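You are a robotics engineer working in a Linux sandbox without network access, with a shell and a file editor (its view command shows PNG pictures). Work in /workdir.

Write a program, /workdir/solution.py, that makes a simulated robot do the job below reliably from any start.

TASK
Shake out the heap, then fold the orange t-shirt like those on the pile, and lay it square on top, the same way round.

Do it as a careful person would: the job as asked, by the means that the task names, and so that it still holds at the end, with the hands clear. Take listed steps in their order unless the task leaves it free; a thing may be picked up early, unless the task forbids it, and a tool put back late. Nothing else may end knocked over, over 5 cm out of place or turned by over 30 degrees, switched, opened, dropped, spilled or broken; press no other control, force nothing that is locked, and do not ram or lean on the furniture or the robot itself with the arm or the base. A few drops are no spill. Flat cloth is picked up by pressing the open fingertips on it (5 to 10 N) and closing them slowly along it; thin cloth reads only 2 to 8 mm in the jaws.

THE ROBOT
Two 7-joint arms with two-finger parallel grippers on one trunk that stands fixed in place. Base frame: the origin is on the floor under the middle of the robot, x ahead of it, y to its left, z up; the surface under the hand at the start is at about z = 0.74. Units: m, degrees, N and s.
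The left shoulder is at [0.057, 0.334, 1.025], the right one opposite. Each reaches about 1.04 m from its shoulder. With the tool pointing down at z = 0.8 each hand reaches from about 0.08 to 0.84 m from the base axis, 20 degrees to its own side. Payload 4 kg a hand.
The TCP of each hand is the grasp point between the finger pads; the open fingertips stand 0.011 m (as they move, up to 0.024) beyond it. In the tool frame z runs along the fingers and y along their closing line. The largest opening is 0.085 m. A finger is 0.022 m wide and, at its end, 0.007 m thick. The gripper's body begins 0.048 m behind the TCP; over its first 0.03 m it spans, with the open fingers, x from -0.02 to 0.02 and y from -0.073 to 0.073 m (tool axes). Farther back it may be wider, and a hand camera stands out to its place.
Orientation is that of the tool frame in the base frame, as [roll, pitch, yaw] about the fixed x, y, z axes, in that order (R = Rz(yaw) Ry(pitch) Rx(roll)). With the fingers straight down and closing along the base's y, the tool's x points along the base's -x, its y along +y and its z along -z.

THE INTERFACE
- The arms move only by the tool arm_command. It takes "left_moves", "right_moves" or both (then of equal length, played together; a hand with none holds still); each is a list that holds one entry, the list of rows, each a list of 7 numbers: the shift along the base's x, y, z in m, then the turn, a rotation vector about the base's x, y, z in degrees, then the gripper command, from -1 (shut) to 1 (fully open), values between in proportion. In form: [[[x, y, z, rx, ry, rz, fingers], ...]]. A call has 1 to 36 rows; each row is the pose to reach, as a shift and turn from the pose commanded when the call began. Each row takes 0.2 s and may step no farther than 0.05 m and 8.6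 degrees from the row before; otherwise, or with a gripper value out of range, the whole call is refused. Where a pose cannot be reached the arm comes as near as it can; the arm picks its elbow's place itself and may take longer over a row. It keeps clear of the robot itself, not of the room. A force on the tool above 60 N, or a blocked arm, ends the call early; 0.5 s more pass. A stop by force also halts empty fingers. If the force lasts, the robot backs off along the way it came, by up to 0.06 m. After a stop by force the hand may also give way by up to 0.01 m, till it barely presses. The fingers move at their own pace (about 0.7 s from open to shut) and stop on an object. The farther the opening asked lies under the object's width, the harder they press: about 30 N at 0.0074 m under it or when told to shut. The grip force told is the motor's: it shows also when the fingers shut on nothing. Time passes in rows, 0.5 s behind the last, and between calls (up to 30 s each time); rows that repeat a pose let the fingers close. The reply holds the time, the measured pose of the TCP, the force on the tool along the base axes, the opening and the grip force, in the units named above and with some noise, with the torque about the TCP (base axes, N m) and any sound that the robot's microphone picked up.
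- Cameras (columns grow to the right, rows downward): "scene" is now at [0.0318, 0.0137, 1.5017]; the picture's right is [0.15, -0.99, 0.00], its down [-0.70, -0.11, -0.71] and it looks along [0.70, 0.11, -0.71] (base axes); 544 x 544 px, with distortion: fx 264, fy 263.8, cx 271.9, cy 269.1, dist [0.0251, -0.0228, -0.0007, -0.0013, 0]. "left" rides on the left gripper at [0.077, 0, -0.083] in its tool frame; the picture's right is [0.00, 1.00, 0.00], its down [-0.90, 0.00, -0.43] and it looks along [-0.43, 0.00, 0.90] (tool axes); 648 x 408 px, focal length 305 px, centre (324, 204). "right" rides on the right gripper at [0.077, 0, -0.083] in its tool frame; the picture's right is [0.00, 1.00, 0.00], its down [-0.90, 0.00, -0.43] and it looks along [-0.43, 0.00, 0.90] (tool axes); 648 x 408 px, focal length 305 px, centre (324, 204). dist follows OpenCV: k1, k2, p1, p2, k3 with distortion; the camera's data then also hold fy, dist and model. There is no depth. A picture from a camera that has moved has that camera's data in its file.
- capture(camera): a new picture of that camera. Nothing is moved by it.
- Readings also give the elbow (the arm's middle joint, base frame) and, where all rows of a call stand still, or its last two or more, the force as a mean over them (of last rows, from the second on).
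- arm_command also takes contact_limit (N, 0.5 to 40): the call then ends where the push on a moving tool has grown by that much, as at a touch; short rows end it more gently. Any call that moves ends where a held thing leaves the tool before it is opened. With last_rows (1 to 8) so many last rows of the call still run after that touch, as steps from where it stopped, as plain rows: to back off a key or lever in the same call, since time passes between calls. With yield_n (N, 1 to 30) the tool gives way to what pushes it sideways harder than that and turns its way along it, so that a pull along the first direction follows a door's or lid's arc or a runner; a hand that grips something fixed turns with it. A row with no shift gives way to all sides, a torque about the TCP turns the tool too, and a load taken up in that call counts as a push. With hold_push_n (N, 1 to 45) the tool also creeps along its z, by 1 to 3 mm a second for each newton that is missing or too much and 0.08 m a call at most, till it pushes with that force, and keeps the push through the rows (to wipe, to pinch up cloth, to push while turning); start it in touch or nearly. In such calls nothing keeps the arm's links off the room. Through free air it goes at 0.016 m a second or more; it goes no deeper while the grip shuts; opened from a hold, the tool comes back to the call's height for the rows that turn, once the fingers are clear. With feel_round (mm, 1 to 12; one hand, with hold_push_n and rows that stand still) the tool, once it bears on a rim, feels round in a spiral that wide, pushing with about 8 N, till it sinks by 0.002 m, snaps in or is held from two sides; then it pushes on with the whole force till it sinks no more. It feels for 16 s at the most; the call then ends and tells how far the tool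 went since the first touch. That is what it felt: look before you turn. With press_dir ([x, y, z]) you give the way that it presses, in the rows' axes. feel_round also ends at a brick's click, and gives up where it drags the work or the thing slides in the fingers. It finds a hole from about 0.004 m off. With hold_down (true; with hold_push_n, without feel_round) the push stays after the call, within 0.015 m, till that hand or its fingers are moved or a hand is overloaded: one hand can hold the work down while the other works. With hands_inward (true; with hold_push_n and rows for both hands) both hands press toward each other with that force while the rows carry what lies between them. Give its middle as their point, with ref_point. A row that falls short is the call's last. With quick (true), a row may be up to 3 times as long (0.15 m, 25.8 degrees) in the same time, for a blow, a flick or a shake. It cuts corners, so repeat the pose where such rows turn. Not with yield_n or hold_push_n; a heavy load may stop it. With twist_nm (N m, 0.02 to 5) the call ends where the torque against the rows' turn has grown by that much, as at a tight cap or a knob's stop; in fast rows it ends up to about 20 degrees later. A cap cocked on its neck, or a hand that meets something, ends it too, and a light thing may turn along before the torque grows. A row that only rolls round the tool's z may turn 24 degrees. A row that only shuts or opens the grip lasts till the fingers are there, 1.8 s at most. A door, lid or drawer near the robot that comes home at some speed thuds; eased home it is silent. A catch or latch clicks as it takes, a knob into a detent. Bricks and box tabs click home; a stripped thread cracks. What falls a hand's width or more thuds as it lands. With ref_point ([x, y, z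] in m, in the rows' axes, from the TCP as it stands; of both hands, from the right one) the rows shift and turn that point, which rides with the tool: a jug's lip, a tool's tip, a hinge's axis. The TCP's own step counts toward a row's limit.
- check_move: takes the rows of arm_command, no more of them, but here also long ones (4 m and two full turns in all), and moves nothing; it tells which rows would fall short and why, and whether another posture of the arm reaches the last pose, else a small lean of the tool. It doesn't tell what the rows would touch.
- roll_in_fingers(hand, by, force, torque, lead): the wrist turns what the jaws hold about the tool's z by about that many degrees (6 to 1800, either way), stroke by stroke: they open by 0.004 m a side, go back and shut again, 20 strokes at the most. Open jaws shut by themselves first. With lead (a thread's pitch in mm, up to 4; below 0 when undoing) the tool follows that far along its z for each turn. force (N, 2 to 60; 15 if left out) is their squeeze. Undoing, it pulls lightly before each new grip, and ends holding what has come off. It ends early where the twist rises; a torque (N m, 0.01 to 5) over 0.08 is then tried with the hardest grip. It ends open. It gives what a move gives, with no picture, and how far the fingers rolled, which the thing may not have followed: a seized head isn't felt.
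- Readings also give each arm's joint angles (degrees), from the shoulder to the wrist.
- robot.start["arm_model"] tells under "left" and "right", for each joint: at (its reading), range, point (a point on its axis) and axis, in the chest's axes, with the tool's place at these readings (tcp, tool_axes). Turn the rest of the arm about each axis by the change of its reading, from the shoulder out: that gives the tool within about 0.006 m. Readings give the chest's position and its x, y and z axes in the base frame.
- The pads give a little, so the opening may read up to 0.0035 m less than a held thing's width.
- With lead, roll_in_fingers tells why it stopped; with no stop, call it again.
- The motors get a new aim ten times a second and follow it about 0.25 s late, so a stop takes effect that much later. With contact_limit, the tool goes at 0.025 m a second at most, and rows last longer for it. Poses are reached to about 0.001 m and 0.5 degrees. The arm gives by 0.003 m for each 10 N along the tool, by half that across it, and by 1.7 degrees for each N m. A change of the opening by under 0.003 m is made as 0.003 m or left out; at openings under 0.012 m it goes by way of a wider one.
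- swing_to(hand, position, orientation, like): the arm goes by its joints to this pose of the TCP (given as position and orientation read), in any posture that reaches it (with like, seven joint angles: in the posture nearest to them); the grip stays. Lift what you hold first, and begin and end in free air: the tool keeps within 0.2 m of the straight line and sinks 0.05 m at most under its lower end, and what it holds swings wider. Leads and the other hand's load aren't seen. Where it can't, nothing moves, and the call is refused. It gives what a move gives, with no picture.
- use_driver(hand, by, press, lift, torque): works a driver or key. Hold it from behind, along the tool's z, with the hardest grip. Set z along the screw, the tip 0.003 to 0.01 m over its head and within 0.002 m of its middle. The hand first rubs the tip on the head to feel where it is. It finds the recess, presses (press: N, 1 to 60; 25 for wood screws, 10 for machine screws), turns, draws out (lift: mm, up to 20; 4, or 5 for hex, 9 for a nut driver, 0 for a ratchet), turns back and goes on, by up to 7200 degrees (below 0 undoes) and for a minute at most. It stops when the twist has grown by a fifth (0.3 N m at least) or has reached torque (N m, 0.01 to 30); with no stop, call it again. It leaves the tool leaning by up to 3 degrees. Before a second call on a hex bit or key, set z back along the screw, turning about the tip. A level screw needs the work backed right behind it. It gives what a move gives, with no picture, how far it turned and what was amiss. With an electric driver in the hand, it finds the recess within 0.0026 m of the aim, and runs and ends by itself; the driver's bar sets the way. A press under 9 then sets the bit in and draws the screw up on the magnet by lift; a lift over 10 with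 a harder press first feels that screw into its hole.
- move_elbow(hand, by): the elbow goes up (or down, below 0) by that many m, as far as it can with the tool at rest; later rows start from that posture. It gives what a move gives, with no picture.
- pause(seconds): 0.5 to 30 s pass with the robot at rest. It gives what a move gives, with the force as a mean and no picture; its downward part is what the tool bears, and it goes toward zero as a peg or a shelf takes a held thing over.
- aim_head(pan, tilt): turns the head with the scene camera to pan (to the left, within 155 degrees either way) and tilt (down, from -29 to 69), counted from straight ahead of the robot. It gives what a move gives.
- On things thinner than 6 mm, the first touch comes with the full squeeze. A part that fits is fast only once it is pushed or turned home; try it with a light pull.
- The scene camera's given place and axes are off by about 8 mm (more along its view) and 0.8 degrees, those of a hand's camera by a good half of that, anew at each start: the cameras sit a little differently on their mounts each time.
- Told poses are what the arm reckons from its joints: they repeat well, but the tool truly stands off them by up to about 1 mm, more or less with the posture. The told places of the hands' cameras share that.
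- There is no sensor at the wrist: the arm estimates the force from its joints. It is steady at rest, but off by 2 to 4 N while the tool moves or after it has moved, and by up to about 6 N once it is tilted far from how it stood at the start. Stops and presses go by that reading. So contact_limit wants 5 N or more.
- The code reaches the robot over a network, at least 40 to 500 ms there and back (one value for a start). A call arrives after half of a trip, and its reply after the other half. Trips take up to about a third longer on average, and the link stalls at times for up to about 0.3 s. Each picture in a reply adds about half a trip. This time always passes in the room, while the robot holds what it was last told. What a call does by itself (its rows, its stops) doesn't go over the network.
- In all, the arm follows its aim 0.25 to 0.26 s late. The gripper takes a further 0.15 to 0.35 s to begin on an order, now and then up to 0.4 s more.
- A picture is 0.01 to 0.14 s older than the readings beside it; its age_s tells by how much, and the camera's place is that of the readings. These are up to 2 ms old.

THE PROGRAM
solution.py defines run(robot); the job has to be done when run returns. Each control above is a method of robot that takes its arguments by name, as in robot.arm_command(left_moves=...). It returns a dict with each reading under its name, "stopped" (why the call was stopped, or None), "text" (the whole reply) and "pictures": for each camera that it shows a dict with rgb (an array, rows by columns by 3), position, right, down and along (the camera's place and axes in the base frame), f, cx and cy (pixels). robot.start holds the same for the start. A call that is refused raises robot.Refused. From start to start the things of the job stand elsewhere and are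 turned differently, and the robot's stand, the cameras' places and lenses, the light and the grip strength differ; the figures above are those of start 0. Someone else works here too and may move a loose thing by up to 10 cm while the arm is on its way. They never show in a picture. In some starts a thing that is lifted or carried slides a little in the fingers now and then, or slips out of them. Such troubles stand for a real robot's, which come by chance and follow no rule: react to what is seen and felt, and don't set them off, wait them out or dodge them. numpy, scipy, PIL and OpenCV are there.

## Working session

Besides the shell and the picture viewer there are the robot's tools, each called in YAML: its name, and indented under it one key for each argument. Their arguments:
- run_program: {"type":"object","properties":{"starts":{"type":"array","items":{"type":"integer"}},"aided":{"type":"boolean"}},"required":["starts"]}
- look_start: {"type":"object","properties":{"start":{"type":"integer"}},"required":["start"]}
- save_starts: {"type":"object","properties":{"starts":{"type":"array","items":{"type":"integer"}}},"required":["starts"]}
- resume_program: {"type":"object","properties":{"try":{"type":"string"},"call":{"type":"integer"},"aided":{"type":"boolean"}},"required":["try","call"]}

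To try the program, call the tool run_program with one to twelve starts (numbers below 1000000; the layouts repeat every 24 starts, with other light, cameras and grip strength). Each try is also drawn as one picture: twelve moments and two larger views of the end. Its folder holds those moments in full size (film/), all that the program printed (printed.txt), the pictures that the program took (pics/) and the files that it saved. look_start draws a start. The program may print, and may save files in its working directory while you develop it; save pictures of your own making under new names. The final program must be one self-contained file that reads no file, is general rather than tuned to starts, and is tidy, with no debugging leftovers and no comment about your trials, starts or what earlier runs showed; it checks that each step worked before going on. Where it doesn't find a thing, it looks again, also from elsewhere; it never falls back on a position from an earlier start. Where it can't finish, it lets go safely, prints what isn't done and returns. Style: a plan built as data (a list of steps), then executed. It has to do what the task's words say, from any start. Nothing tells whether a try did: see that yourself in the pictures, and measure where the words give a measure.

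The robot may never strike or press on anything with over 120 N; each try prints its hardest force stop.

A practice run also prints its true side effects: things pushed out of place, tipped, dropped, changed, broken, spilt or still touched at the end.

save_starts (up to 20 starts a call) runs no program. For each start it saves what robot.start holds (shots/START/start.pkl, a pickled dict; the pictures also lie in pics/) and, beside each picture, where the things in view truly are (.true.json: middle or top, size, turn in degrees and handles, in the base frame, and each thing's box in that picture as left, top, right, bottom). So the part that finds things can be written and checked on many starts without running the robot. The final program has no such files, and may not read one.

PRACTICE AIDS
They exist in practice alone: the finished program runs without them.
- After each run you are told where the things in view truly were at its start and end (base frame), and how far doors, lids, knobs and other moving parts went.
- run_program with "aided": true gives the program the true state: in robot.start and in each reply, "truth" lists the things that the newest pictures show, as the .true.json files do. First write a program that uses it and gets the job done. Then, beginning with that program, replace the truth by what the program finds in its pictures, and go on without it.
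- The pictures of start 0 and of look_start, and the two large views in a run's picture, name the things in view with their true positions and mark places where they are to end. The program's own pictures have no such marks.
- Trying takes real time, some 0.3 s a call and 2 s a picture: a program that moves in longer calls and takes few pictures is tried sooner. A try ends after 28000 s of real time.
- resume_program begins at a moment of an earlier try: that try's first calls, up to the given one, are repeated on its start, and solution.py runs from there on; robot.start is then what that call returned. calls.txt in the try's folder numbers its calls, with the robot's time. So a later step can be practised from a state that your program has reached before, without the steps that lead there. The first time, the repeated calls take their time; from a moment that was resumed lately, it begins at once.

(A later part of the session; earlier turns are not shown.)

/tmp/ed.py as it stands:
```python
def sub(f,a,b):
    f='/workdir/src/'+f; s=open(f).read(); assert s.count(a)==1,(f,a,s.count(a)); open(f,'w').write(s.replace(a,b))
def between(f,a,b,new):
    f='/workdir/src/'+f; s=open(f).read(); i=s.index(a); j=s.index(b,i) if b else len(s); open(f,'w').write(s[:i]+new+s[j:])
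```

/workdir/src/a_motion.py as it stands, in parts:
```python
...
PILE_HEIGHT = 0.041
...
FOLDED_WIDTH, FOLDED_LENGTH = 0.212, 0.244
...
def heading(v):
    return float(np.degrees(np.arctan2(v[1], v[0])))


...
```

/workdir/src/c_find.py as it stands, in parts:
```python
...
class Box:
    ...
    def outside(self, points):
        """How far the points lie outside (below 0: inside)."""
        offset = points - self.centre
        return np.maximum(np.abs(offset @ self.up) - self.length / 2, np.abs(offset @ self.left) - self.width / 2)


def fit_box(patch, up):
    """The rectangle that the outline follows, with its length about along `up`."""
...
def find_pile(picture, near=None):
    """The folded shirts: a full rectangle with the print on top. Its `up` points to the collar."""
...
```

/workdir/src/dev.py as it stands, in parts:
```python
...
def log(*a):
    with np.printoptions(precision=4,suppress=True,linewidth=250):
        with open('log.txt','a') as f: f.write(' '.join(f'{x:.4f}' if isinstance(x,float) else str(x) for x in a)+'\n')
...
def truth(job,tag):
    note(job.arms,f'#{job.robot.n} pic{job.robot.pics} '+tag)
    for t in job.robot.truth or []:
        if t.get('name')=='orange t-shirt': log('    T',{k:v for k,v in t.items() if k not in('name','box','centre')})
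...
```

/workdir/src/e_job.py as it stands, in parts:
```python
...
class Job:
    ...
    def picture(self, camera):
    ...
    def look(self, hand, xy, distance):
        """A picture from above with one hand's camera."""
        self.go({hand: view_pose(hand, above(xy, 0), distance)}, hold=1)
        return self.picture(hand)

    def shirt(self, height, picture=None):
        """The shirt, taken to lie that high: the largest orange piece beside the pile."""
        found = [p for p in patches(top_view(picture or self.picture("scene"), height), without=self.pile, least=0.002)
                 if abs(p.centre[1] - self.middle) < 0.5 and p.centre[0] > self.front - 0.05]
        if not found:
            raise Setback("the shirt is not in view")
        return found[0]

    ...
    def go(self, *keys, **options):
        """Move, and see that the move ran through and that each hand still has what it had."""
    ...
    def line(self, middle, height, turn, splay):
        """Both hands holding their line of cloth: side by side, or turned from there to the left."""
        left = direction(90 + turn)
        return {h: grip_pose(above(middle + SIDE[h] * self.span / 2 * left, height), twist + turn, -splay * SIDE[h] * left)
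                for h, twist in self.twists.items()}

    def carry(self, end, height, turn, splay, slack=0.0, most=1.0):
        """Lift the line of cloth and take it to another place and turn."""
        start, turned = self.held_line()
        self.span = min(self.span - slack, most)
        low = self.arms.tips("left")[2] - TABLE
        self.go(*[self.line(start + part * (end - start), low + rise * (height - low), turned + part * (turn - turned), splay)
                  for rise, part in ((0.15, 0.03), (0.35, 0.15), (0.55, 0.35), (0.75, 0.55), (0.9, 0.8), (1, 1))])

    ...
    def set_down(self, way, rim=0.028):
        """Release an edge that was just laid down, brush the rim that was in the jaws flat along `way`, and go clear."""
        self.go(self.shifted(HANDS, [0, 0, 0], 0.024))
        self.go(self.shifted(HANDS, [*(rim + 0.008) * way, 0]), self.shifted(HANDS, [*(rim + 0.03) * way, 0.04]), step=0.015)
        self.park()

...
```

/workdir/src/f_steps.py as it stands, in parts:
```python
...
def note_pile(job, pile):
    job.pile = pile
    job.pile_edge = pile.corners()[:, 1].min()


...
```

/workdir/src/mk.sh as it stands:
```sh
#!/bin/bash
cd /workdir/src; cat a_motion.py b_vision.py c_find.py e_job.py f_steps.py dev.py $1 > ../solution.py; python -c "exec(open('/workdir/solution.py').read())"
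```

```bash
cd /workdir; cat src/c_find.py
```

```text
# ------------------------------------------------------------------ finding

def orangeness(sheet):
    red, green, blue = cv2.split(cv2.GaussianBlur(sheet.rgb.astype(np.float32), (0, 0), 0.7))
    return (2 * red - green - blue) / (red + green + blue + 10)


class Patch:
    """One connected piece of orange cloth on a sheet."""

    def __init__(self, sheet, contour):
        self.sheet = sheet
        self.mask = cv2.drawContours(np.zeros(sheet.seen.shape, np.uint8), [contour], 0, 1, -1) > 0
        self.outline = sheet.place(contour[:, 0])[:, :2]
        self.points = sheet.places[self.mask][:, :2]
        self.centre = self.points.mean(axis=0)
        self.area = len(self.points) * sheet.cell ** 2

    def print_points(self):
        """Where the dark print shows on the cloth."""
        tone, green = orangeness(self.sheet), self.sheet.rgb[..., 1]
        bare = ~self.mask | ~self.sheet.seen | ((tone < 0.2) & (green > np.median(green[self.mask])))
        inner = cv2.distanceTransform(np.uint8(~bare), cv2.DIST_L2, 3) * self.sheet.cell > 0.012
        return self.sheet.places[inner & (tone < 0.7 * np.median(tone[self.mask]))][:, :2]

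    def shows_print(self):
        return len(self.print_points()) * self.sheet.cell ** 2 > 0.0002

    def edge(self, through, outward):
        """Where the line through a place leaves the cloth."""
        offsets = self.outline - through
        on_line = np.abs(offsets @ across(outward)) < 0.004
        if not on_line.any():
            raise Setback("the cloth does not lie as it should")
        reach = offsets[on_line] @ outward
        return through + outward * reach[reach > reach.max() - 0.006].mean()

    def corners(self):
        """The outline's sharp convex corners, counter-clockwise, as places in `outline`."""
        back, ahead = (np.roll(self.outline, k, axis=0) - self.outline for k in (16, -16))
        turn = np.degrees(np.arctan2(back[:, 1] * ahead[:, 0] - back[:, 0] * ahead[:, 1], -np.sum(back * ahead, axis=1)))
        peaks = (turn > 52) & (turn == maximum_filter1d(turn, 31, mode="wrap"))
        return np.flatnonzero(peaks)

    def outermost(self, way):
        return self.outline[np.argmax(self.outline @ way)]

    def walk(self, start, distance, way):
        """The place on the outline that far from a start, to the side of `way`."""
        ring = self.outline[np.abs(np.linalg.norm(self.outline - start, axis=1) - distance) < 0.0016]
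        return ring[np.argmax(ring @ way)]

    def profile(self, origin, outward, offsets):
        """How far out the outline reaches at each of the offsets to the left of a line (nan: nowhere)."""
        reach, left = ((self.outline - origin) @ np.array([outward, across(outward)]).T).T
        return np.array([reach[on].max() if on.any() else np.nan for on in np.abs(left - offsets[:, None]) < 0.002])

    def side_line(self, origin, outward, offsets):
        """The straight line that a stretch of the outline follows: a point, its outward normal and the misfit."""
        reach = self.profile(origin, outward, offsets)
        if np.isnan(reach).any():
            raise Setback("the cloth does not lie as it should")
        slope, level = theilslopes(reach, offsets, method="joint")[:2]
        return origin + level * outward, unit(outward - slope * across(outward)), np.abs(reach - level - slope * offsets).mean()

    def neck(self, origin, up):
        """The left and right end of the collar's scoop in the outline beyond a place, if it shows."""
        offsets = np.arange(-0.11, 0.111, 0.002)
        reach = self.profile(origin, up, offsets)
        scoops = [(np.nan_to_num(np.mean(np.linspace(reach[a], reach[b], b - a + 1) - reach[a:b + 1]), nan=-1), a, b)
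                  for a in range(len(offsets)) for b in range(a + 44, min(a + 68, len(offsets)))]
        depth, a, b = max(scoops)
        return [origin + reach[i] * up + offsets[i] * across(up) for i in (b, a)] if depth > 0.004 else None

    def tip(self, near, outward, within):
        """The outline's outermost point near a place, and the way that the cloth points there."""
        close = self.outline[np.linalg.norm(self.outline - near, axis=1) < within]
        if not len(close):
            raise Setback("the cloth's tip is not where it was seen")
        reach = close @ outward
        tip = close[reach > reach.max() - 0.002].mean(axis=0)
        behind = self.points[np.linalg.norm(self.points - tip, axis=1) < 0.035]
        return tip, unit(tip - behind.mean(axis=0)) if len(behind) else outward


def patches(sheet, without=None, least=0.004, sever=0.004):
    """The orange pieces on a sheet, largest first; bridges thinner than `sever` are cut."""
    mask = (orangeness(sheet) > 0.3) & sheet.seen
    if without is not None:
        mask &= without.outside(sheet.places[..., :2]) > 0.012
    disc = cv2.getStructuringElement(cv2.MORPH_ELLIPSE, (int(sever / sheet.cell) | 1,) * 2)
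    contours, _ = cv2.findContours(cv2.morphologyEx(np.uint8(mask), cv2.MORPH_OPEN, disc),
                                   cv2.RETR_EXTERNAL, cv2.CHAIN_APPROX_NONE)
    contours = [c for c in contours if cv2.contourArea(c) * sheet.cell ** 2 > least]
    return [Patch(sheet, c) for c in sorted(contours, key=cv2.contourArea, reverse=True)]


def other_cloth(picture):
    """The places where something lies that has neither the table's colour nor the shirt's."""
    sheet = top_view(picture, 0.01, 0.004)
    colour = cv2.GaussianBlur(sheet.rgb.astype(np.float32), (0, 0), 1.0)
    colour /= colour.sum(axis=2, keepdims=True) + 10
    orange = cv2.dilate(np.uint8(orangeness(sheet) > 0.3), np.ones((5, 5))) > 0
    table = np.median(colour[sheet.seen & ~orange], axis=0)
    odd = (np.linalg.norm(colour - table, axis=2) > 0.12) & sheet.seen & ~orange
    return sheet.places[cv2.morphologyEx(np.uint8(odd), cv2.MORPH_OPEN, np.ones((3, 3))) > 0][:, :2]


class Layout:
    """How a shirt lies, by the best fit of its pattern: `up` runs from the hem to the collar, `left` across."""

    def __init__(self, shirt, expected):
        cell, middle = 0.005, 120
        inside = cv2.fillPoly(np.zeros((2 * middle + 1,) * 2, np.uint8), [np.int32(np.round(PATTERN / cell + middle))[:, ::-1]], 1)
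        beyond, within = (np.minimum(cv2.distanceTransform(m, cv2.DIST_L2, 5) * cell, most)
                          for m, most in ((1 - inside, 0.06), (inside, 0.03)))
        outline, shifts = shirt.outline[::5], np.mgrid[-0.14:0.141:0.01, -0.14:0.141:0.01].reshape(2, -1).T
        trailed = outline[:, 0] > outline[:, 0].min() + 0.05
        self.shirt, self.chest = shirt, np.median(shirt.print_points(), axis=0) if shirt.shows_print() else None
        fits = []
        for angle in range(0, 360, 6):
            basis = np.array([direction(angle), direction(angle + 90)])
            cells = np.int32(np.round(((outline - shirt.centre) @ basis.T + shifts[:, None]) / cell)) + middle
            rows, columns = np.clip(cells, 0, 2 * middle).transpose(2, 0, 1)
            misfit = np.mean(beyond[rows, columns] + trailed * within[rows, columns], axis=1)
            if self.chest is not None:
                misfit += 0.15 * np.minimum(np.linalg.norm((self.chest - shirt.centre) @ basis.T + shifts - PRINT, axis=1), 0.15)
            fits.append((misfit.min() - 0.0015 * (basis[0] @ expected > 0.7), basis, shifts[np.argmin(misfit)]))
        _, (self.up, self.left), shift = min(fits, key=lambda fit: fit[0])
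        self.centre = shirt.centre - shift[0] * self.up - shift[1] * self.left

    def grip(self, corner):
        """Where and which way to close the fingers, to take a corner from both flanks."""
        tip, way = self.shirt.tip(corner, unit(corner - self.centre), 0.003)
        return tip - 0.014 * way, across(way)

    def left_first(self, grips):
        """Two grips in the order in which the hands can take them."""
        middle = 20 if grips[0][0][1] + grips[1][0][1] > 2 * self.shirt.centre[1] else -20
        return grips if abs(line_turn(grips[0][0], grips[1][0]) - middle) < 90 else grips[::-1]

    def sleeve(self, side):
        return self.shirt.outermost(self.up + 1.7 * side * self.left)

    def seam(self, side):
        """One side's hem corner, the way its seam runs and the seam's mean bend; nothing if they do not show."""
        corners, out = self.shirt.outline[self.shirt.corners()], side * self.left
        if not len(corners) or self.shirt.area < 0.06:
            return None
        corner = corners[np.argmax(corners @ (out - self.up))]
        seam = np.array([self.shirt.walk(corner, distance, self.up + out) for distance in np.linspace(0.03, 0.18, 11)])
        up = unit(seam[-1] - seam[0])
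        bend = np.abs((seam - corner) @ across(up)).mean()
        return (corner, up, bend) if bend < 0.032 and up @ self.up > 0.8 else None

    def hem(self):
        """Grips at both hem corners, if the whole hem shows."""
        outline, corners = self.shirt.outline, self.shirt.corners()
        found = []
        for a, b in zip(corners, np.roll(corners, -1)):
            chord = outline[b] - outline[a]
            inward = across(unit(chord))
            bulge = np.abs((np.roll(outline, -a, axis=0)[:(b - a) % len(outline) + 1] - outline[a]) @ inward)
            if 0.24 < np.linalg.norm(chord) < 0.39 and bulge.mean() < 0.012 and inward @ self.up > 0.6:
                found.append((inward @ self.up, a, b))
        return self.left_first([self.grip(outline[i]) for i in max(found)[1:]]) if found else None

    def top(self, apart):
        """Grips at both sleeves or shoulders, if they lie that far apart."""
        tips = [self.sleeve(side) for side in (1, -1)]
        return self.left_first([self.grip(tip) for tip in tips]) if np.linalg.norm(tips[0] - tips[1]) > apart else None

    def side(self, side):
        """Grips at the hem corner and the shoulder of one side, if that side lies open."""
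        seam = self.seam(side)
        if seam is None:
            return None
        corner, up, _ = seam
        sleeve, out = self.sleeve(side), side * across(up)
        shoulder = self.shirt.walk(sleeve, np.clip((sleeve - corner) @ out + 0.02, 0.02, 0.125), up - out)
        up = unit(shoulder - corner)
        grips = [self.grip(corner), (shoulder - 0.016 * up, across(up))]
        return grips[::side] if 0.3 < np.linalg.norm(shoulder - corner) < 0.48 else None

    def crease(self):
        """Grips at both ends of the left fold line, if the shirt lies on its back with that side flat."""
        seam = self.seam(1)
        neck = self.chest is not None and self.shirt.neck(self.chest, self.up)
        if not (seam and neck):
            return None
        corner, up, bend = seam
        left, collar = across(up), np.mean(neck, axis=0)
        log("   seam", bend, (collar - corner) @ up, (corner - collar) @ left, (corner - self.chest) @ left, (collar - self.chest) @ up)
        if not (bend < 0.008 and 0.43 < (collar - corner) @ up < 0.51 and (collar - self.chest) @ up > 0.115
                and abs((corner - collar) @ left - 0.18) < 0.03 and abs((corner - self.chest) @ left - 0.175) < 0.03):
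            return None
        hem, top = self.shirt.walk(corner, 0.06, -up - left), self.shirt.walk(collar, 0.12, left)
        up = unit(top - hem)
        return [(hem + 0.016 * up, across(up)), (top - 0.016 * up, across(up))]

    def holds(self):
        """The ways to take the shirt up by something that hung free, each with its grips; the best first."""
        turn, held = heading(self.up), self.shirt.outline[:, 0].min() + 0.12
        left_side, spread = -125 < turn < 30 and self.side(1), self.shirt.area > 0.125
        ways = [(BY_LEFT_SIDE, spread and left_side),
                (BY_TOP, self.top(0.36 if spread else 0.42)),
                (BY_LEFT_SIDE, left_side),
                (BY_HEM, self.hem()),
                (BY_RIGHT_SIDE, 45 < turn < 135 and self.side(-1)),
                (BY_TOP, self.top(0.34))]
        return [(hold, grips) for hold, grips in ways if grips and max(place[0] for place, _ in grips) > held]


class Box:
    """A rectangle on the table; `up` runs along its length."""

    def __init__(self, centre, up, width, length):
        self.centre, self.up, self.left = np.asarray(centre, float), up, across(up)
        self.width, self.length = width, length

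    def at(self, up, left):
        return self.centre + up * self.up + left * self.left

    def corners(self):
        return np.array([self.at(a * self.length / 2, b * self.width / 2) for a in (1, -1) for b in (1, -1)])

    def outside(self, points):
        """How far the points lie outside (below 0: inside)."""
        offset = points - self.centre
        return np.maximum(np.abs(offset @ self.up) - self.length / 2, np.abs(offset @ self.left) - self.width / 2)


def fit_box(patch, up):
    """The rectangle that the outline follows, with its length about along `up`."""
    angle = nearest_turn(cv2.minAreaRect(np.float32(patch.outline))[2], heading(up), 90.0)
    sides = [np.ptp(np.percentile(patch.points @ direction(angle + a), [1, 99])) for a in (90, 0)]

    def box(v):
        return Box(v[:2], direction(np.degrees(v[2])), v[3], v[4])

    return box(least_squares(lambda v: box(v).outside(patch.outline), [*patch.centre, np.radians(angle), *sides],
                             loss="cauchy", f_scale=0.005).x)


def find_pile(picture, near=None):
    """The folded shirts: a full rectangle with the print on top. Its `up` points to the collar."""
    sheet = top_view(picture, PILE_HEIGHT - 0.008)
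    for sever in (0.01, 0.08, 0.13):
        found = []
        for patch in patches(sheet, least=0.03, sever=sever):
            if patch.area < 0.07 and patch.shows_print() and (near is None or np.linalg.norm(patch.centre - near) < 0.15):
                marks = patch.print_points()
                middle = np.median(marks, axis=0)
                marks = marks[np.linalg.norm(marks - middle, axis=1) < 0.1]
                box = fit_box(patch, unit(patch.centre - marks.mean(axis=0)))
                found.append((np.mean(np.abs(box.outside(patch.outline))), box))
        if found and min(f[0] for f in found) < 0.007:
            return min(found, key=lambda f: f[0])[1]
    return None


def find_front_edge(picture, pile):
    """The x of the table's front edge: the last long straight change of colour before the pile."""
    first = 0.19
    sheet = Sheet(picture, [first, pile.centre[1] - 0.6, TABLE], [1, 0, 0], [0, 1, 0],
                  (pile.corners()[:, 0].min() - first, 0.7))
    light = np.log(cv2.blur(sheet.rgb.astype(np.float32), (9, 1)) + 10)
    change = np.percentile(np.abs(light[4:] - light[:-4]).sum(axis=2), 60, axis=1)
    last = np.flatnonzero(change > 0.5 * change.max())[-1]
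    return first + sheet.cell * (2 + max(last - 6, 0) + np.argmax(change[max(last - 6, 0):last + 1]))
```

```bash
cd /workdir; cat src/e_job.py src/f_steps.py src/dev.py
```

```text
# ----------------------------------------------------------------- handling

class Job:
    """What is known about the table, and the moves that all steps share."""

    def __init__(self, robot):
        self.robot, self.arms = robot, Arms(robot)
        self.mounts = {}
        self.pile = self.pile_edge = self.front = self.near = self.middle = self.others = None
        self.span = self.twists = self.crease = None
        self.up, self.lays = np.zeros(2), []

    def picture(self, camera):
        picture = dict(self.robot.capture(camera=camera)["pictures"][camera], camera=camera)
        if camera == "scene":
            picture["arm_points"] = []
            for hand in HANDS:
                tcp, back = self.arms.position(hand), -self.arms.axes(hand)[:, 2]
                joints = [tcp + 0.06 * back, tcp + WRIST_BACK * back, self.arms.state[hand + "_elbow"], SHOULDER[hand]]
                picture["arm_points"] += [p for a, b in zip(joints, joints[1:]) for p in np.linspace(a, b, 12)]
        return remounted(picture, self.mounts.get(camera, np.zeros(6)))

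    def look(self, hand, xy, distance):
        """A picture from above with one hand's camera."""
        self.go({hand: view_pose(hand, above(xy, 0), distance)}, hold=1)
        return self.picture(hand)

    def shirt(self, height, picture=None):
        """The shirt, taken to lie that high: the largest orange piece beside the pile."""
        found = [p for p in patches(top_view(picture or self.picture("scene"), height), without=self.pile, least=0.002)
                 if abs(p.centre[1] - self.middle) < 0.5 and p.centre[0] > self.front - 0.05]
        if not found:
            raise Setback("the shirt is not in view")
        return found[0]

    def lane(self, x):
        return np.array([x, self.middle])

    def holding(self):
        return [hand for hand in HANDS if self.arms.holds(hand)]

    def go(self, *keys, **options):
        """Move, and see that the move ran through and that each hand still has what it had."""
        had = self.holding()
        stopped = self.arms.move(*keys, **options)
        if any(self.arms.opening[hand] == SHUT and not self.arms.holds(hand) for hand in had):
            raise Tangle("the cloth slipped out of the fingers")
        if stopped and "contact_limit" not in options:
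            raise Setback(stopped)
        return stopped

    def shifted(self, hands, shift, opening=None):
        return {hand: (self.arms.aim[hand][0] + shift, None, opening) for hand in hands}

    def raised(self, hands, height):
        return {hand: (np.maximum(self.arms.aim[hand][0], [-1, -1, TABLE + height]),) for hand in hands}

    def park(self, hands=HANDS):
        """Take empty hands up and out of the head camera's view."""
        self.go(self.raised(hands, 0.15), {h: (self.arms.home[h], tool(0), WIDE) for h in hands})
        for hand in hands:
            self.arms.unwind(hand)

    def release(self):
        """Put down whatever the hands hold, and take them clear."""
        held = self.holding()
        if held and self.arms.tips(held[0])[2] > TABLE + 0.06:
            shift = above(self.lane(self.near + 0.15), 0.05) - np.mean([self.arms.tips(h) for h in held], axis=0)
            self.arms.move(self.shifted(held, shift * [1, 1, 0]), self.shifted(held, shift))
        self.arms.move(self.shifted(HANDS, [0, 0, 0.003], 0.05))
        self.arms.move(self.raised(HANDS, 0.15))
        for hand in HANDS:
            self.arms.unwind(hand)
        self.park()

    def pinch(self, poses):
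        """Press the open fingertips on the cloth, close them and see that each hand got hold."""
        def lifted(height, opening=None):
            return {h: (p + [0, 0, height], axes, gap if opening is None else opening)
                    for h, (p, axes, gap) in poses.items()}

        self.go(lifted(0.08), lifted(0.02), dict(lifted(0.0), step=0.008))
        note(self.arms, "down")
        self.go(lifted(0.002, SHUT))
        if any(self.arms.gap(hand) > 0.012 for hand in poses):
            self.arms.wait(0.8)
        note(self.arms, "closed")
        if not all(self.arms.holds(hand) for hand in poses):
            raise Setback("the fingers did not get hold of the cloth")

    def take_tip(self, hand, guess, outward):
        """Look closely at a tip of the cloth and pinch it from both flanks."""
        tip, way = self.shirt(0.006, self.look(hand, guess, 0.26)).tip(guess, outward, 0.06)
        log("tip", hand, guess, outward, tip, way)
        self.pinch({hand: pinch_pose(hand, tip - 0.014 * way, across(way), 0.04, heading(tip - SHOULDER[hand][:2]))})

    def line_poses(self, grips, opening, height=0.0, lean=0.0):
        """The poses to pinch at two places, left hand first, with the wrists set so that they can come side by side."""
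        places = [place for place, _ in grips]
        if len(self.others) and cdist(places, self.others).min() < 0.028:
            raise Tangle("other cloth lies where the shirt has to be taken")
        return {h: pinch_pose(h, place, closing, opening, line_turn(*places) / 2 - 30 * SIDE[h], height, lean * SIDE[h])
                for h, (place, closing) in zip(HANDS, grips)}

    def can_take(self, grips):
        try:
            return bool(grips and self.line_poses(grips, 0.04))
        except Tangle:
            return False

    def take_line(self, *how):
        self.pinch(self.line_poses(*how))

    def lift_and_lay(self, hold, grips, opening=0.04, slack=0.01):
        self.take_line(grips, opening)
        self.carry(self.lane(self.near + 0.26), hold.path[0][1] + 0.07, 0, hold.splay, slack, hold.span)
        self.lay(hold)

    def held_line(self):
        """The middle and the turn of the line between the hands; notes its length and how the wrists stand to it."""
        left, right = (self.arms.tips(hand)[:2] for hand in HANDS)
        turn = line_turn(left, right)
        self.span = float(np.linalg.norm(left - right))
        self.twists = {hand: self.arms.yaw(hand) - turn for hand in HANDS}
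        return (left + right) / 2, turn

    def line(self, middle, height, turn, splay):
        """Both hands holding their line of cloth: side by side, or turned from there to the left."""
        left = direction(90 + turn)
        return {h: grip_pose(above(middle + SIDE[h] * self.span / 2 * left, height), twist + turn, -splay * SIDE[h] * left)
                for h, twist in self.twists.items()}

    def carry(self, end, height, turn, splay, slack=0.0, most=1.0):
        """Lift the line of cloth and take it to another place and turn."""
        start, turned = self.held_line()
        self.span = min(self.span - slack, most)
        low = self.arms.tips("left")[2] - TABLE
        self.go(*[self.line(start + part * (end - start), low + rise * (height - low), turned + part * (turn - turned), splay)
                  for rise, part in ((0.15, 0.03), (0.35, 0.15), (0.55, 0.35), (0.75, 0.55), (0.9, 0.8), (1, 1))])

    def shake(self, hands):
        strokes = [self.shifted(hands, [0, 0, z]) for z in (-0.09, -0.09, 0, 0) * 2]
        self.go(*strokes, step=0.1, quick=True)

    def stretch(self, most):
        """Draw the hands apart until the cloth between them is taut."""
        if self.span < most - 0.004:
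            apart = {h: (self.arms.aim[h][0] + [0, SIDE[h] * (most - self.span) / 2, 0],) for h in HANDS}
            taut = self.go(apart, step=0.01, contact_limit=5)
            self.span = self.arms.tips("left")[1] - self.arms.tips("right")[1] - (0.01 if taut else 0)
            note(self.arms, f"stretch {self.span:.3f}")

    def lay(self, hold):
        """Shake the hanging shirt and pull it taut; lower it while drawing it over the table, and let go."""
        self.lays.append(hold)
        self.up = direction(hold.collar)
        self.shake(HANDS)
        self.stretch(hold.span)
        snap(self, "hang")
        start, *path = [self.line(self.lane(self.near + x), height, 0, hold.splay) for x, height in hold.path]
        self.go(start, hold=2)
        self.go(*path, step=0.035)
        self.set_down(TOWARD_ROBOT)

    def set_down(self, way, rim=0.028):
        """Release an edge that was just laid down, brush the rim that was in the jaws flat along `way`, and go clear."""
        self.go(self.shifted(HANDS, [0, 0, 0], 0.024))
        self.go(self.shifted(HANDS, [*(rim + 0.008) * way, 0]), self.shifted(HANDS, [*(rim + 0.03) * way, 0.04]), step=0.015)
        self.park()

    def turn_over(self, ends, flaps, out, height, splay=0.0):
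        """Carry the held edge in an arc over a fold line, which lies `flaps` from the `ends` toward `out`."""
        left = unit(ends[0] - ends[1])
        keys = [{} for _ in range(8)]
        for hand, end, flap in zip(HANDS, ends, flaps):
            start, yaw = self.arms.tips(hand)[:2], self.arms.yaw(hand)
            fold = end + flap * out
            first = np.arccos(np.clip((start - fold) @ out / flap, -1, 1))
            aside = (start - fold) @ across(out) * across(out)
            for key, part in zip(keys, np.linspace(0, 1, 9)[1:]):
                angle = first + part * (np.pi - first)
                place = fold + flap * np.cos(angle) * out + (1 - part) * aside
                key[hand] = grip_pose(above(place, part * height + 0.72 * flap * np.sin(angle)), yaw, -splay * SIDE[hand] * left)
        self.go(*keys, step=0.03)

# -------------------------------------------------------------------- steps

def require(condition, trouble, kind=Setback):
    if not condition:
        raise kind(trouble)


def note_pile(job, pile):
    job.pile = pile
    job.pile_edge = pile.corners()[:, 1].min()


def survey(job):
    """Find the pile and the table's edge, and learn how the cameras sit."""
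    for hand in HANDS:
        job.arms.unwind(hand)
    for pan, tilt in ((0, 52), (25, 52), (-25, 52), (0, 38), (0, 65)):
        job.robot.aim_head(pan=pan, tilt=tilt)
        pile = find_pile(job.picture("scene"))
        if pile is not None:
            break
    require(pile is not None, "the pile is not in view")
    job.robot.aim_head(pan=heading([0.6, pile.centre[1] - 0.35]), tilt=52)
    job.mounts = {}
    pictures = [job.picture("scene")]
    for hand in HANDS:
        side = SIDE[hand]
        target = above([max(pile.centre[0] + 0.05, 0.58), pile.centre[1] - 0.2 + 0.06 * side], 0.02)
        for yaw, lean, distance in ((60 * side, 25, 0.42), (0, 0, 0.36), (0, 30, 0.46), (-70 * side, 30, 0.42)):
            job.go({hand: view_pose(hand, target, distance, yaw, lean)}, hold=1)
            pictures.append(job.picture(hand))
        job.park([hand])
    job.mounts, matches = fit_mounts(pictures)
    picture = job.picture("scene")
    pile = find_pile(picture)
    require(matches >= 100 and pile is not None, "the cameras' pictures do not agree")
    note_pile(job, pile)
    job.others = other_cloth(picture)
    job.front = find_front_edge(picture, pile)
    job.near = max(job.front + 0.055, 0.27)
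    job.middle = job.pile_edge - 0.325
    job.arms.home["right"][1] = min(job.middle - 0.32, -0.45)
    log("pile", pile.centre, heading(pile.up), pile.width, pile.length, "front", job.front, matches)


def pick_up(job):
    """Get the shirt into one hand: the heap by its outermost tip, a laid shirt by the tip that hung free."""
    if job.holding():
        return
    if job.lays:
        shirt = job.shirt(0.006)
        layout = Layout(shirt, job.up)
        tip = shirt.outermost(-TOWARD_ROBOT)
        hand = "left" if (tip - layout.centre) @ layout.up < 0 and tip[1] > job.middle - 0.22 else "right"
    else:
        shirt = job.shirt(0.02)
        offsets = shirt.outline - shirt.centre
        tip, hand = shirt.outline[np.argmax(np.linalg.norm(offsets, axis=1) + 0.3 * offsets[:, 1])], "left"
    job.park([OTHER[hand]])
    job.take_tip(hand, tip, unit(tip - shirt.centre))


def shake_out(job):
    """Shake the shirt in one hand, trail it over the table, take its far tip in the other and shake it in both."""
    hand = job.holding()[0]
    side, free = SIDE[hand], OTHER[hand]
    x = max(job.front + 0.26, 0.5)
    start, end = (job.middle - 0.075, job.middle + 0.365) if hand == "left" else (job.middle + 0.15, job.middle - 0.29)
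    if job.arms.opening[free] < WIDE:
        job.go(job.shifted([free], [0, 0.03 * SIDE[free], 0.03], WIDE))
        job.park([free])
    job.go(job.raised([hand], 0.2), {hand: grip_pose(above([x, start], 0.6), 30 * side)})
    job.shake([hand])
    job.arms.wait(0.8)
    job.go({hand: grip_pose(above([x, start + 0.72 * (end - start)], 0.28), 50 * side)},
           {hand: grip_pose(above([x, end], 0.24), 50 * side)}, step=0.035)
    tail = job.shirt(0.01)
    truth(job, "trail")
    offsets = tail.outline - [x, end]
    far = np.argmax(np.linalg.norm(offsets, axis=1) * (side * offsets[:, 1] < 0))
    job.take_tip(free, tail.outline[far], unit(offsets[far]))
    job.held_line()
    job.span, job.twists[hand] = min(job.span - 0.02, 0.44), 25 * side
    job.go(job.raised(HANDS, 0.12), job.line(job.lane(job.near + 0.26), 0.6, 0, BY_TIPS.splay))
    job.lay(BY_TIPS if job.lays else BY_TIPS._replace(collar=90))


def open_out(job):
    """Lift the shirt by the best edge that shows and lay it out again, until it lies flat on its back."""
    for _ in range(MOST_LAYS):
        layout = Layout(job.shirt(0.005), job.up)
        truth(job, "laid")
        log("layout", heading(layout.up), layout.shirt.area, layout.chest)
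        job.crease = layout.crease()
        if job.can_take(job.crease):
            return
        budget(job)
        for hold, grips in layout.holds():
            if job.can_take(grips) and job.lays[-3:] != [hold] * 3:
                log("tips", hold.collar, grips, np.linalg.norm(grips[0][0] - grips[1][0]))
                job.lift_and_lay(hold, grips)
                break
        else:
            note(job.arms, "== #0 retrail")
            pick_up(job)
            shake_out(job)
    raise Tangle("the shirt did not come to lie flat")


def fold_first_side(job):
    """Lift the shirt along one fold line and lay it on its front, with that side folded over the back."""
    length = np.linalg.norm(job.crease[0][0] - job.crease[1][0])
    job.lift_and_lay(BY_CREASE._replace(span=length + 0.015), job.crease, 0.035, 0.0)


def fold_second_side(job):
    """Take the far side by its hem corner and its sleeve, and turn it over the back."""
    shirt = job.shirt(0.006)
    truth(job, "fold1")
    origin, inward, misfit = shirt.side_line(shirt.centre, TOWARD_ROBOT, np.linspace(-0.17, 0.17, 35))
    out, left = -inward, across(-inward)
    corner, sleeve = shirt.outermost(out + 1.2 * left), shirt.outermost(out + 0.1 * left)
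    edges = [shirt.edge(corner - 0.018 * left, out), shirt.edge(sleeve + 0.02 * left, out)]
    reach = [(edge - origin) @ out for edge in edges]
    neck = shirt.neck(origin + FOLDED_WIDTH / 2 * out, -left)
    collar = (np.mean(neck, axis=0) - origin) @ out if neck else FOLDED_WIDTH / 2
    log("second", origin, heading(out), misfit, edges, reach, "collar", neck and collar, shirt.shows_print())
    require(misfit < 0.006 and abs(reach[0] - 0.285) < 0.035 and reach[1] > 0.3 and abs(collar - FOLDED_WIDTH / 2) < 0.03
            and not shirt.shows_print(), "the first side is not folded as it should be")
    job.take_line([(edge - 0.008 * out, out) for edge in edges], 0.04)
    width = np.clip(2 * collar, FOLDED_WIDTH - 0.008, FOLDED_WIDTH + 0.01)
    held = [job.arms.tips(hand)[:2] for hand in HANDS]
    flaps = [(tips - origin) @ out - width - 0.008 for tips in held]
    job.turn_over([tips - 2 * flap * out for tips, flap in zip(held, flaps)], flaps, out, 0.012)
    job.set_down(-out)


def fold_in_half(job):
    """Draw the folded strip toward the pile by its hem, and turn the hem over onto the shoulders."""
    shirt = job.shirt(0.008)
    truth(job, "fold2")
    strip = fit_box(shirt, job.up)
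    up = job.up = strip.up
    log("strip", strip.centre, heading(up), strip.width, strip.length, np.abs(strip.outside(shirt.outline)).mean(), strip.outside(shirt.outline).max())
    require(abs(strip.width - FOLDED_WIDTH) < 0.025 and strip.length > 0.41, "the sides are not folded as they should be", Tangle)
    hem = [shirt.edge(strip.at(0, -0.08 * SIDE[h]), -up) for h in HANDS]
    lengths = [(shirt.edge(place, up) - place) @ up for place in hem]
    job.take_line([(place + 0.006 * up, up) for place in hem], 0.036, 0.001, 15)
    pull = max(min(job.pile_edge + 0.07, 0.16) - max(job.arms.tips(h)[1] for h in HANDS), 0)
    job.go(*[job.shifted(HANDS, [*(-part * pull * up), height]) for part, height in ((0.3, 0.1), (1, 0.18))], step=0.025)
    shirt = job.shirt(0.008)
    truth(job, "pulled")
    shoulders = [shirt.edge(place, up) @ up for place in hem]
    fold = np.mean(shoulders) - FOLDED_LENGTH + 0.018
    flaps = [length - 0.024 - (shoulder - fold) for length, shoulder in zip(lengths, shoulders)]
    log("half", lengths, shoulders, fold, flaps)
    job.turn_over([place + (fold + flap - place @ up) * up for place, flap in zip(hem, flaps)], flaps, -up, 0.018, 15)
    job.set_down(up, 0.024)


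def stack(job):
    """Lift the folded shirt by its fold and lay it on the pile, front up."""
    note_pile(job, find_pile(job.picture("scene"), job.pile.centre) or job.pile)
    truth(job, "fold3")
    shirt = job.shirt(0.012)
    packet, pile = fit_box(shirt, job.up), job.pile
    log("packet", packet.centre, heading(packet.up), packet.width, packet.length, packet.outside(shirt.outline).max(), "pile", pile.centre, heading(pile.up), pile.width, pile.length)
    require(abs(packet.width - FOLDED_WIDTH) < 0.03 and abs(packet.length - FOLDED_LENGTH) < 0.035,
            "the folded shirt is not the size of those on the pile", Tangle)
    fold = [shirt.edge(packet.at(0, -0.08 * SIDE[h]), -packet.up) for h in HANDS]
    job.take_line([(place + 0.013 * packet.up, packet.up) for place in fold], 0.046, 0.002, 15)
    turn, hang = heading(pile.up), packet.length - 0.03
    job.carry(np.array([pile.centre[0], job.pile_edge - 0.1]), PILE_HEIGHT + hang + 0.06, turn, 15)

    def at(along, height):
        return job.line(pile.at(0.036 - FOLDED_LENGTH / 2 + along, 0), PILE_HEIGHT + height, turn, 15)

    job.go(at(hang + 0.015, hang + 0.045), hold=3)
    snap(job, "over")
    job.go(at(hang + 0.01, hang + 0.025), at(0.5 * hang, 0.62 * hang), at(0.1 * hang, 0.05), at(0, 0.02), step=0.025)
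    job.set_down(-pile.up, 0.025)


def inspect(job):
    """See that the shirt lies square on the pile."""
    snap(job, "done")
    job.look("left", job.pile.centre, 0.4); truth(job, "close4")
    job.park(["left"])


# Each step with the one to go back to after a setback; after a tangle that is always pick_up.
PLAN = [
    (survey, survey),
    (pick_up, pick_up),
    (shake_out, pick_up),
    (open_out, open_out),
    (fold_first_side, open_out),
    (fold_second_side, open_out),
    (fold_in_half, fold_in_half),
    (stack, stack),
    (inspect, inspect),
]
MOST_LAYS, MOST_SETBACKS = 8, 12


def run(robot):
    job = Job(Spy(robot))
    steps = [step for step, _ in PLAN]
    index, trouble = 0, None
    index, job = resumed(robot, steps, job)
    for _ in range(MOST_SETBACKS):
        try:
            if trouble and not (isinstance(trouble, Tangle) and len(job.holding()) == 1):
                job.release()
            while index < len(steps):
                note(job.arms, f"== #{job.robot.n} " + steps[index].__name__); budget(job, index)
                steps[index](job)
                save_job(job)
                index += 1
            note(job.arms, f"end #{job.robot.n}")
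            return
        except (Setback, robot.Refused) as error:
            trouble = error
            note(job.arms, f"SETBACK #{job.robot.n} {error}")
            index = steps.index(pick_up if isinstance(trouble, Tangle) else PLAN[index][1])
    job.release()
    print(f"Not done: {', '.join(step.__name__.replace('_', ' ') for step in steps[index:])} ({trouble}).")

import time as _time, pickle as _pickle, traceback as _tb
_T0=_time.time(); _N=[0]
def log(*a):
    with np.printoptions(precision=4,suppress=True,linewidth=250):
        with open('log.txt','a') as f: f.write(' '.join(f'{x:.4f}' if isinstance(x,float) else str(x) for x in a)+'\n')
def note(arms,tag):
    r=arms.state
    log(f"[{_time.time()-_T0:5.0f}s clk {r['clock']:.1f}] {tag}", *[f"{h[0]}:{np.round(arms.position(h),3).tolist()} F{r[h+'_force']} g{r[h+'_finger_gap']:.4f}" for h in HANDS], (r['stopped'] or '')[:60])
def dump(**k):
    _N[0]+=1; _pickle.dump(k,open(f'dump{_N[0]:02d}.pkl','wb'))
class Spy:
    def __init__(s,r): s._r=r; s.start=r.start; s.Refused=r.Refused; s.truth=r.start.get('truth'); s.n=0; s.pics=0
    def __getattr__(s,n):
        def f(**k):
            s.n+=1; out=getattr(s._r,n)(**k)
            if n=='capture': s.truth=out.get('truth'); s.pics+=1
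            else:
                with open('text.txt','a') as g: g.write(f"#{s.n} {n} "+' | '.join(l for l in out['text'].split('\n') if not any(w in l for w in('torque','force:','gap:','chest','head pan','truth')))[:1200]+'\n')
            return out
        return f
def truth(job,tag):
    note(job.arms,f'#{job.robot.n} pic{job.robot.pics} '+tag)
    for t in job.robot.truth or []:
        if t.get('name')=='orange t-shirt': log('    T',{k:v for k,v in t.items() if k not in('name','box','centre')})
def snap(job,tag):
    job.picture('scene'); truth(job,tag)
def save_job(job):
    _pickle.dump({k:v for k,v in job.__dict__.items() if k in('mounts','front','near','pile_edge','middle','span','twists','up','crease','others')}|{'lays':[tuple(h) for h in job.lays]}|{'pile':job.pile.__dict__},open('job.pkl','wb'))
def restore(robot,d):
    job=Job(Spy(robot)); J=_pickle.loads(d); p=J.pop('pile'); job.__dict__.update(J); job.pile=Box(p['centre'],p['up'],p['width'],p['length']); job.lays=[Hold(*h) for h in job.lays]; job.arms.home['right'][1]=min(job.middle-0.32,-0.45); save_job(job); return job
class OutOfTime(Exception): pass
CAP=(310,440); RESUME=None
def budget(job,index=3):
    if job.arms.state['clock']>CAP[index>3]: raise OutOfTime()
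def resumed(robot,steps,job):
    if RESUME is None: return 0,job
    job=restore(robot,RESUME[0]); exec(RESUME[2]); return steps.index(globals()[RESUME[1]]),job
_run=run
def run(robot):
    try: _run(robot)
    except OutOfTime: log('OUT OF TIME')
    except Exception: log(_tb.format_exc())
```

```bash
cd /workdir; cat /tmp/ed.py; cat /tmp/v10.py; cat > /tmp/e1.py <<'EOF'
exec(open('/tmp/ed.py').read())
f='f_steps.py'
sub(f,'''    packet, pile = fit_box(shirt, job.up), job.pile
    log("packet", packet.centre, heading(packet.up), packet.width, packet.length, packet.outside(shirt.outline).max(), "pile", pile.centre, heading(pile.up), pile.width, pile.length)
''','''    packet = fit_box(shirt, job.up)
    log("packet", packet.centre, heading(packet.up), packet.width, packet.length, packet.outside(shirt.outline).max(), "pile", job.pile.centre, heading(job.pile.up), job.pile.width, job.pile.length)
''')
between(f,'    turn, hang = heading(pile.up), packet.length - 0.03','    job.go(at(hang + 0.01, hang + 0.025)','''    hang = packet.length - 0.03
    job.carry(np.array([job.pile.centre[0], job.pile_edge - 0.1]), PILE_HEIGHT + hang + 0.06, heading(job.pile.up), 15)

    def at(along, height):
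        return job.line(job.pile.at(0.036 - FOLDED_LENGTH / 2 + along, 0), PILE_HEIGHT + height, heading(job.pile.up), 15)

    for _ in range(3):
        job.go(at(hang + 0.015, hang + 0.045), hold=3)
        pile = find_pile(job.picture("scene"), job.pile.centre)
        truth(job, "over")
        log("pile again", pile and (pile.centre, heading(pile.up), pile.width, pile.length))
        if pile is None or pile.up @ job.pile.up < 0.8 or np.linalg.norm(pile.centre - job.pile.centre) < 0.015:
            break
        note_pile(job, pile)
''')
sub(f,'job.set_down(-pile.up, 0.025)','job.set_down(-job.pile.up, 0.025)')
sub(f,'job.look("left", job.pile.centre, 0.4); truth(job, "close4")','job.look("left", job.pile.at(0.04, 0), 0.42); truth(job, "close4")')
EOF
python /tmp/e1.py; sed -n '/^def stack/,/^PLAN/p' src/f_steps.py; src/mk.sh t2.py
```

```text
def sub(f,a,b):
    f='/workdir/src/'+f; s=open(f).read(); assert s.count(a)==1,(f,a,s.count(a)); open(f,'w').write(s.replace(a,b))
def between(f,a,b,new):
    f='/workdir/src/'+f; s=open(f).read(); i=s.index(a); j=s.index(b,i) if b else len(s); open(f,'w').write(s[:i]+new+s[j:])
import sys; sys.path.insert(0,'/workdir')
from ld import *
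for n,J,p,T in moments(sys.argv[1],'fold3,over,done,close4'):
    b=J['pile']; pile=Box(b['centre'],b['up'],b['width'],b['length'])
    q=find_pile(p,pile.centre); s=''
    if q: s+=f"pile d{np.round((q.centre-pile.centre)@np.array([pile.up,pile.left]).T,3)} t{heading(q.up)-heading(pile.up):.1f} {q.width:.3f}x{q.length:.3f}"
    for h in (PILE_HEIGHT-0.008,PILE_HEIGHT+0.004,):
        P=[x for x in patches(top_view(p,h),least=0.02,sever=0.01) if np.linalg.norm(x.centre-pile.centre)<0.15]
        if P:
            x=P[0]; bx=fit_box(x,pile.up); m=np.median(x.print_points(),0)
            s+=f" | h{h:.3f} d{np.round((bx.centre-pile.centre)@np.array([pile.up,pile.left]).T,3)} {bx.width:.3f}x{bx.length:.3f} out{pile.outside(x.outline).max():.3f} print{np.round((m-pile.centre)@np.array([pile.up,pile.left]).T,3)}"
    print(n,p['camera'],s)
def stack(job):
    """Lift the folded shirt by its fold and lay it on the pile, front up."""
    note_pile(job, find_pile(job.picture("scene"), job.pile.centre) or job.pile)
    truth(job, "fold3")
    shirt = job.shirt(0.012)
    packet = fit_box(shirt, job.up)
    log("packet", packet.centre, heading(packet.up), packet.width, packet.length, packet.outside(shirt.outline).max(), "pile", job.pile.centre, heading(job.pile.up), job.pile.width, job.pile.length)
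    require(abs(packet.width - FOLDED_WIDTH) < 0.03 and abs(packet.length - FOLDED_LENGTH) < 0.035,
            "the folded shirt is not the size of those on the pile", Tangle)
    fold = [shirt.edge(packet.at(0, -0.08 * SIDE[h]), -packet.up) for h in HANDS]
    job.take_line([(place + 0.013 * packet.up, packet.up) for place in fold], 0.046, 0.002, 15)
    hang = packet.length - 0.03
    job.carry(np.array([job.pile.centre[0], job.pile_edge - 0.1]), PILE_HEIGHT + hang + 0.06, heading(job.pile.up), 15)

    def at(along, height):
        return job.line(job.pile.at(0.036 - FOLDED_LENGTH / 2 + along, 0), PILE_HEIGHT + height, heading(job.pile.up), 15)

    for _ in range(3):
        job.go(at(hang + 0.015, hang + 0.045), hold=3)
        pile = find_pile(job.picture("scene"), job.pile.centre)
        truth(job, "over")
        log("pile again", pile and (pile.centre, heading(pile.up), pile.width, pile.length))
        if pile is None or pile.up @ job.pile.up < 0.8 or np.linalg.norm(pile.centre - job.pile.centre) < 0.015:
            break
        note_pile(job, pile)
    job.go(at(hang + 0.01, hang + 0.025), at(0.5 * hang, 0.62 * hang), at(0.1 * hang, 0.05), at(0, 0.02), step=0.025)
    job.set_down(-job.pile.up, 0.025)


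def inspect(job):
    """See that the shirt lies square on the pile."""
    snap(job, "done")
    job.look("left", job.pile.at(0.04, 0), 0.42); truth(job, "close4")
    job.park(["left"])


# Each step with the one to go back to after a setback; after a tangle that is always pick_up.
PLAN = [
```

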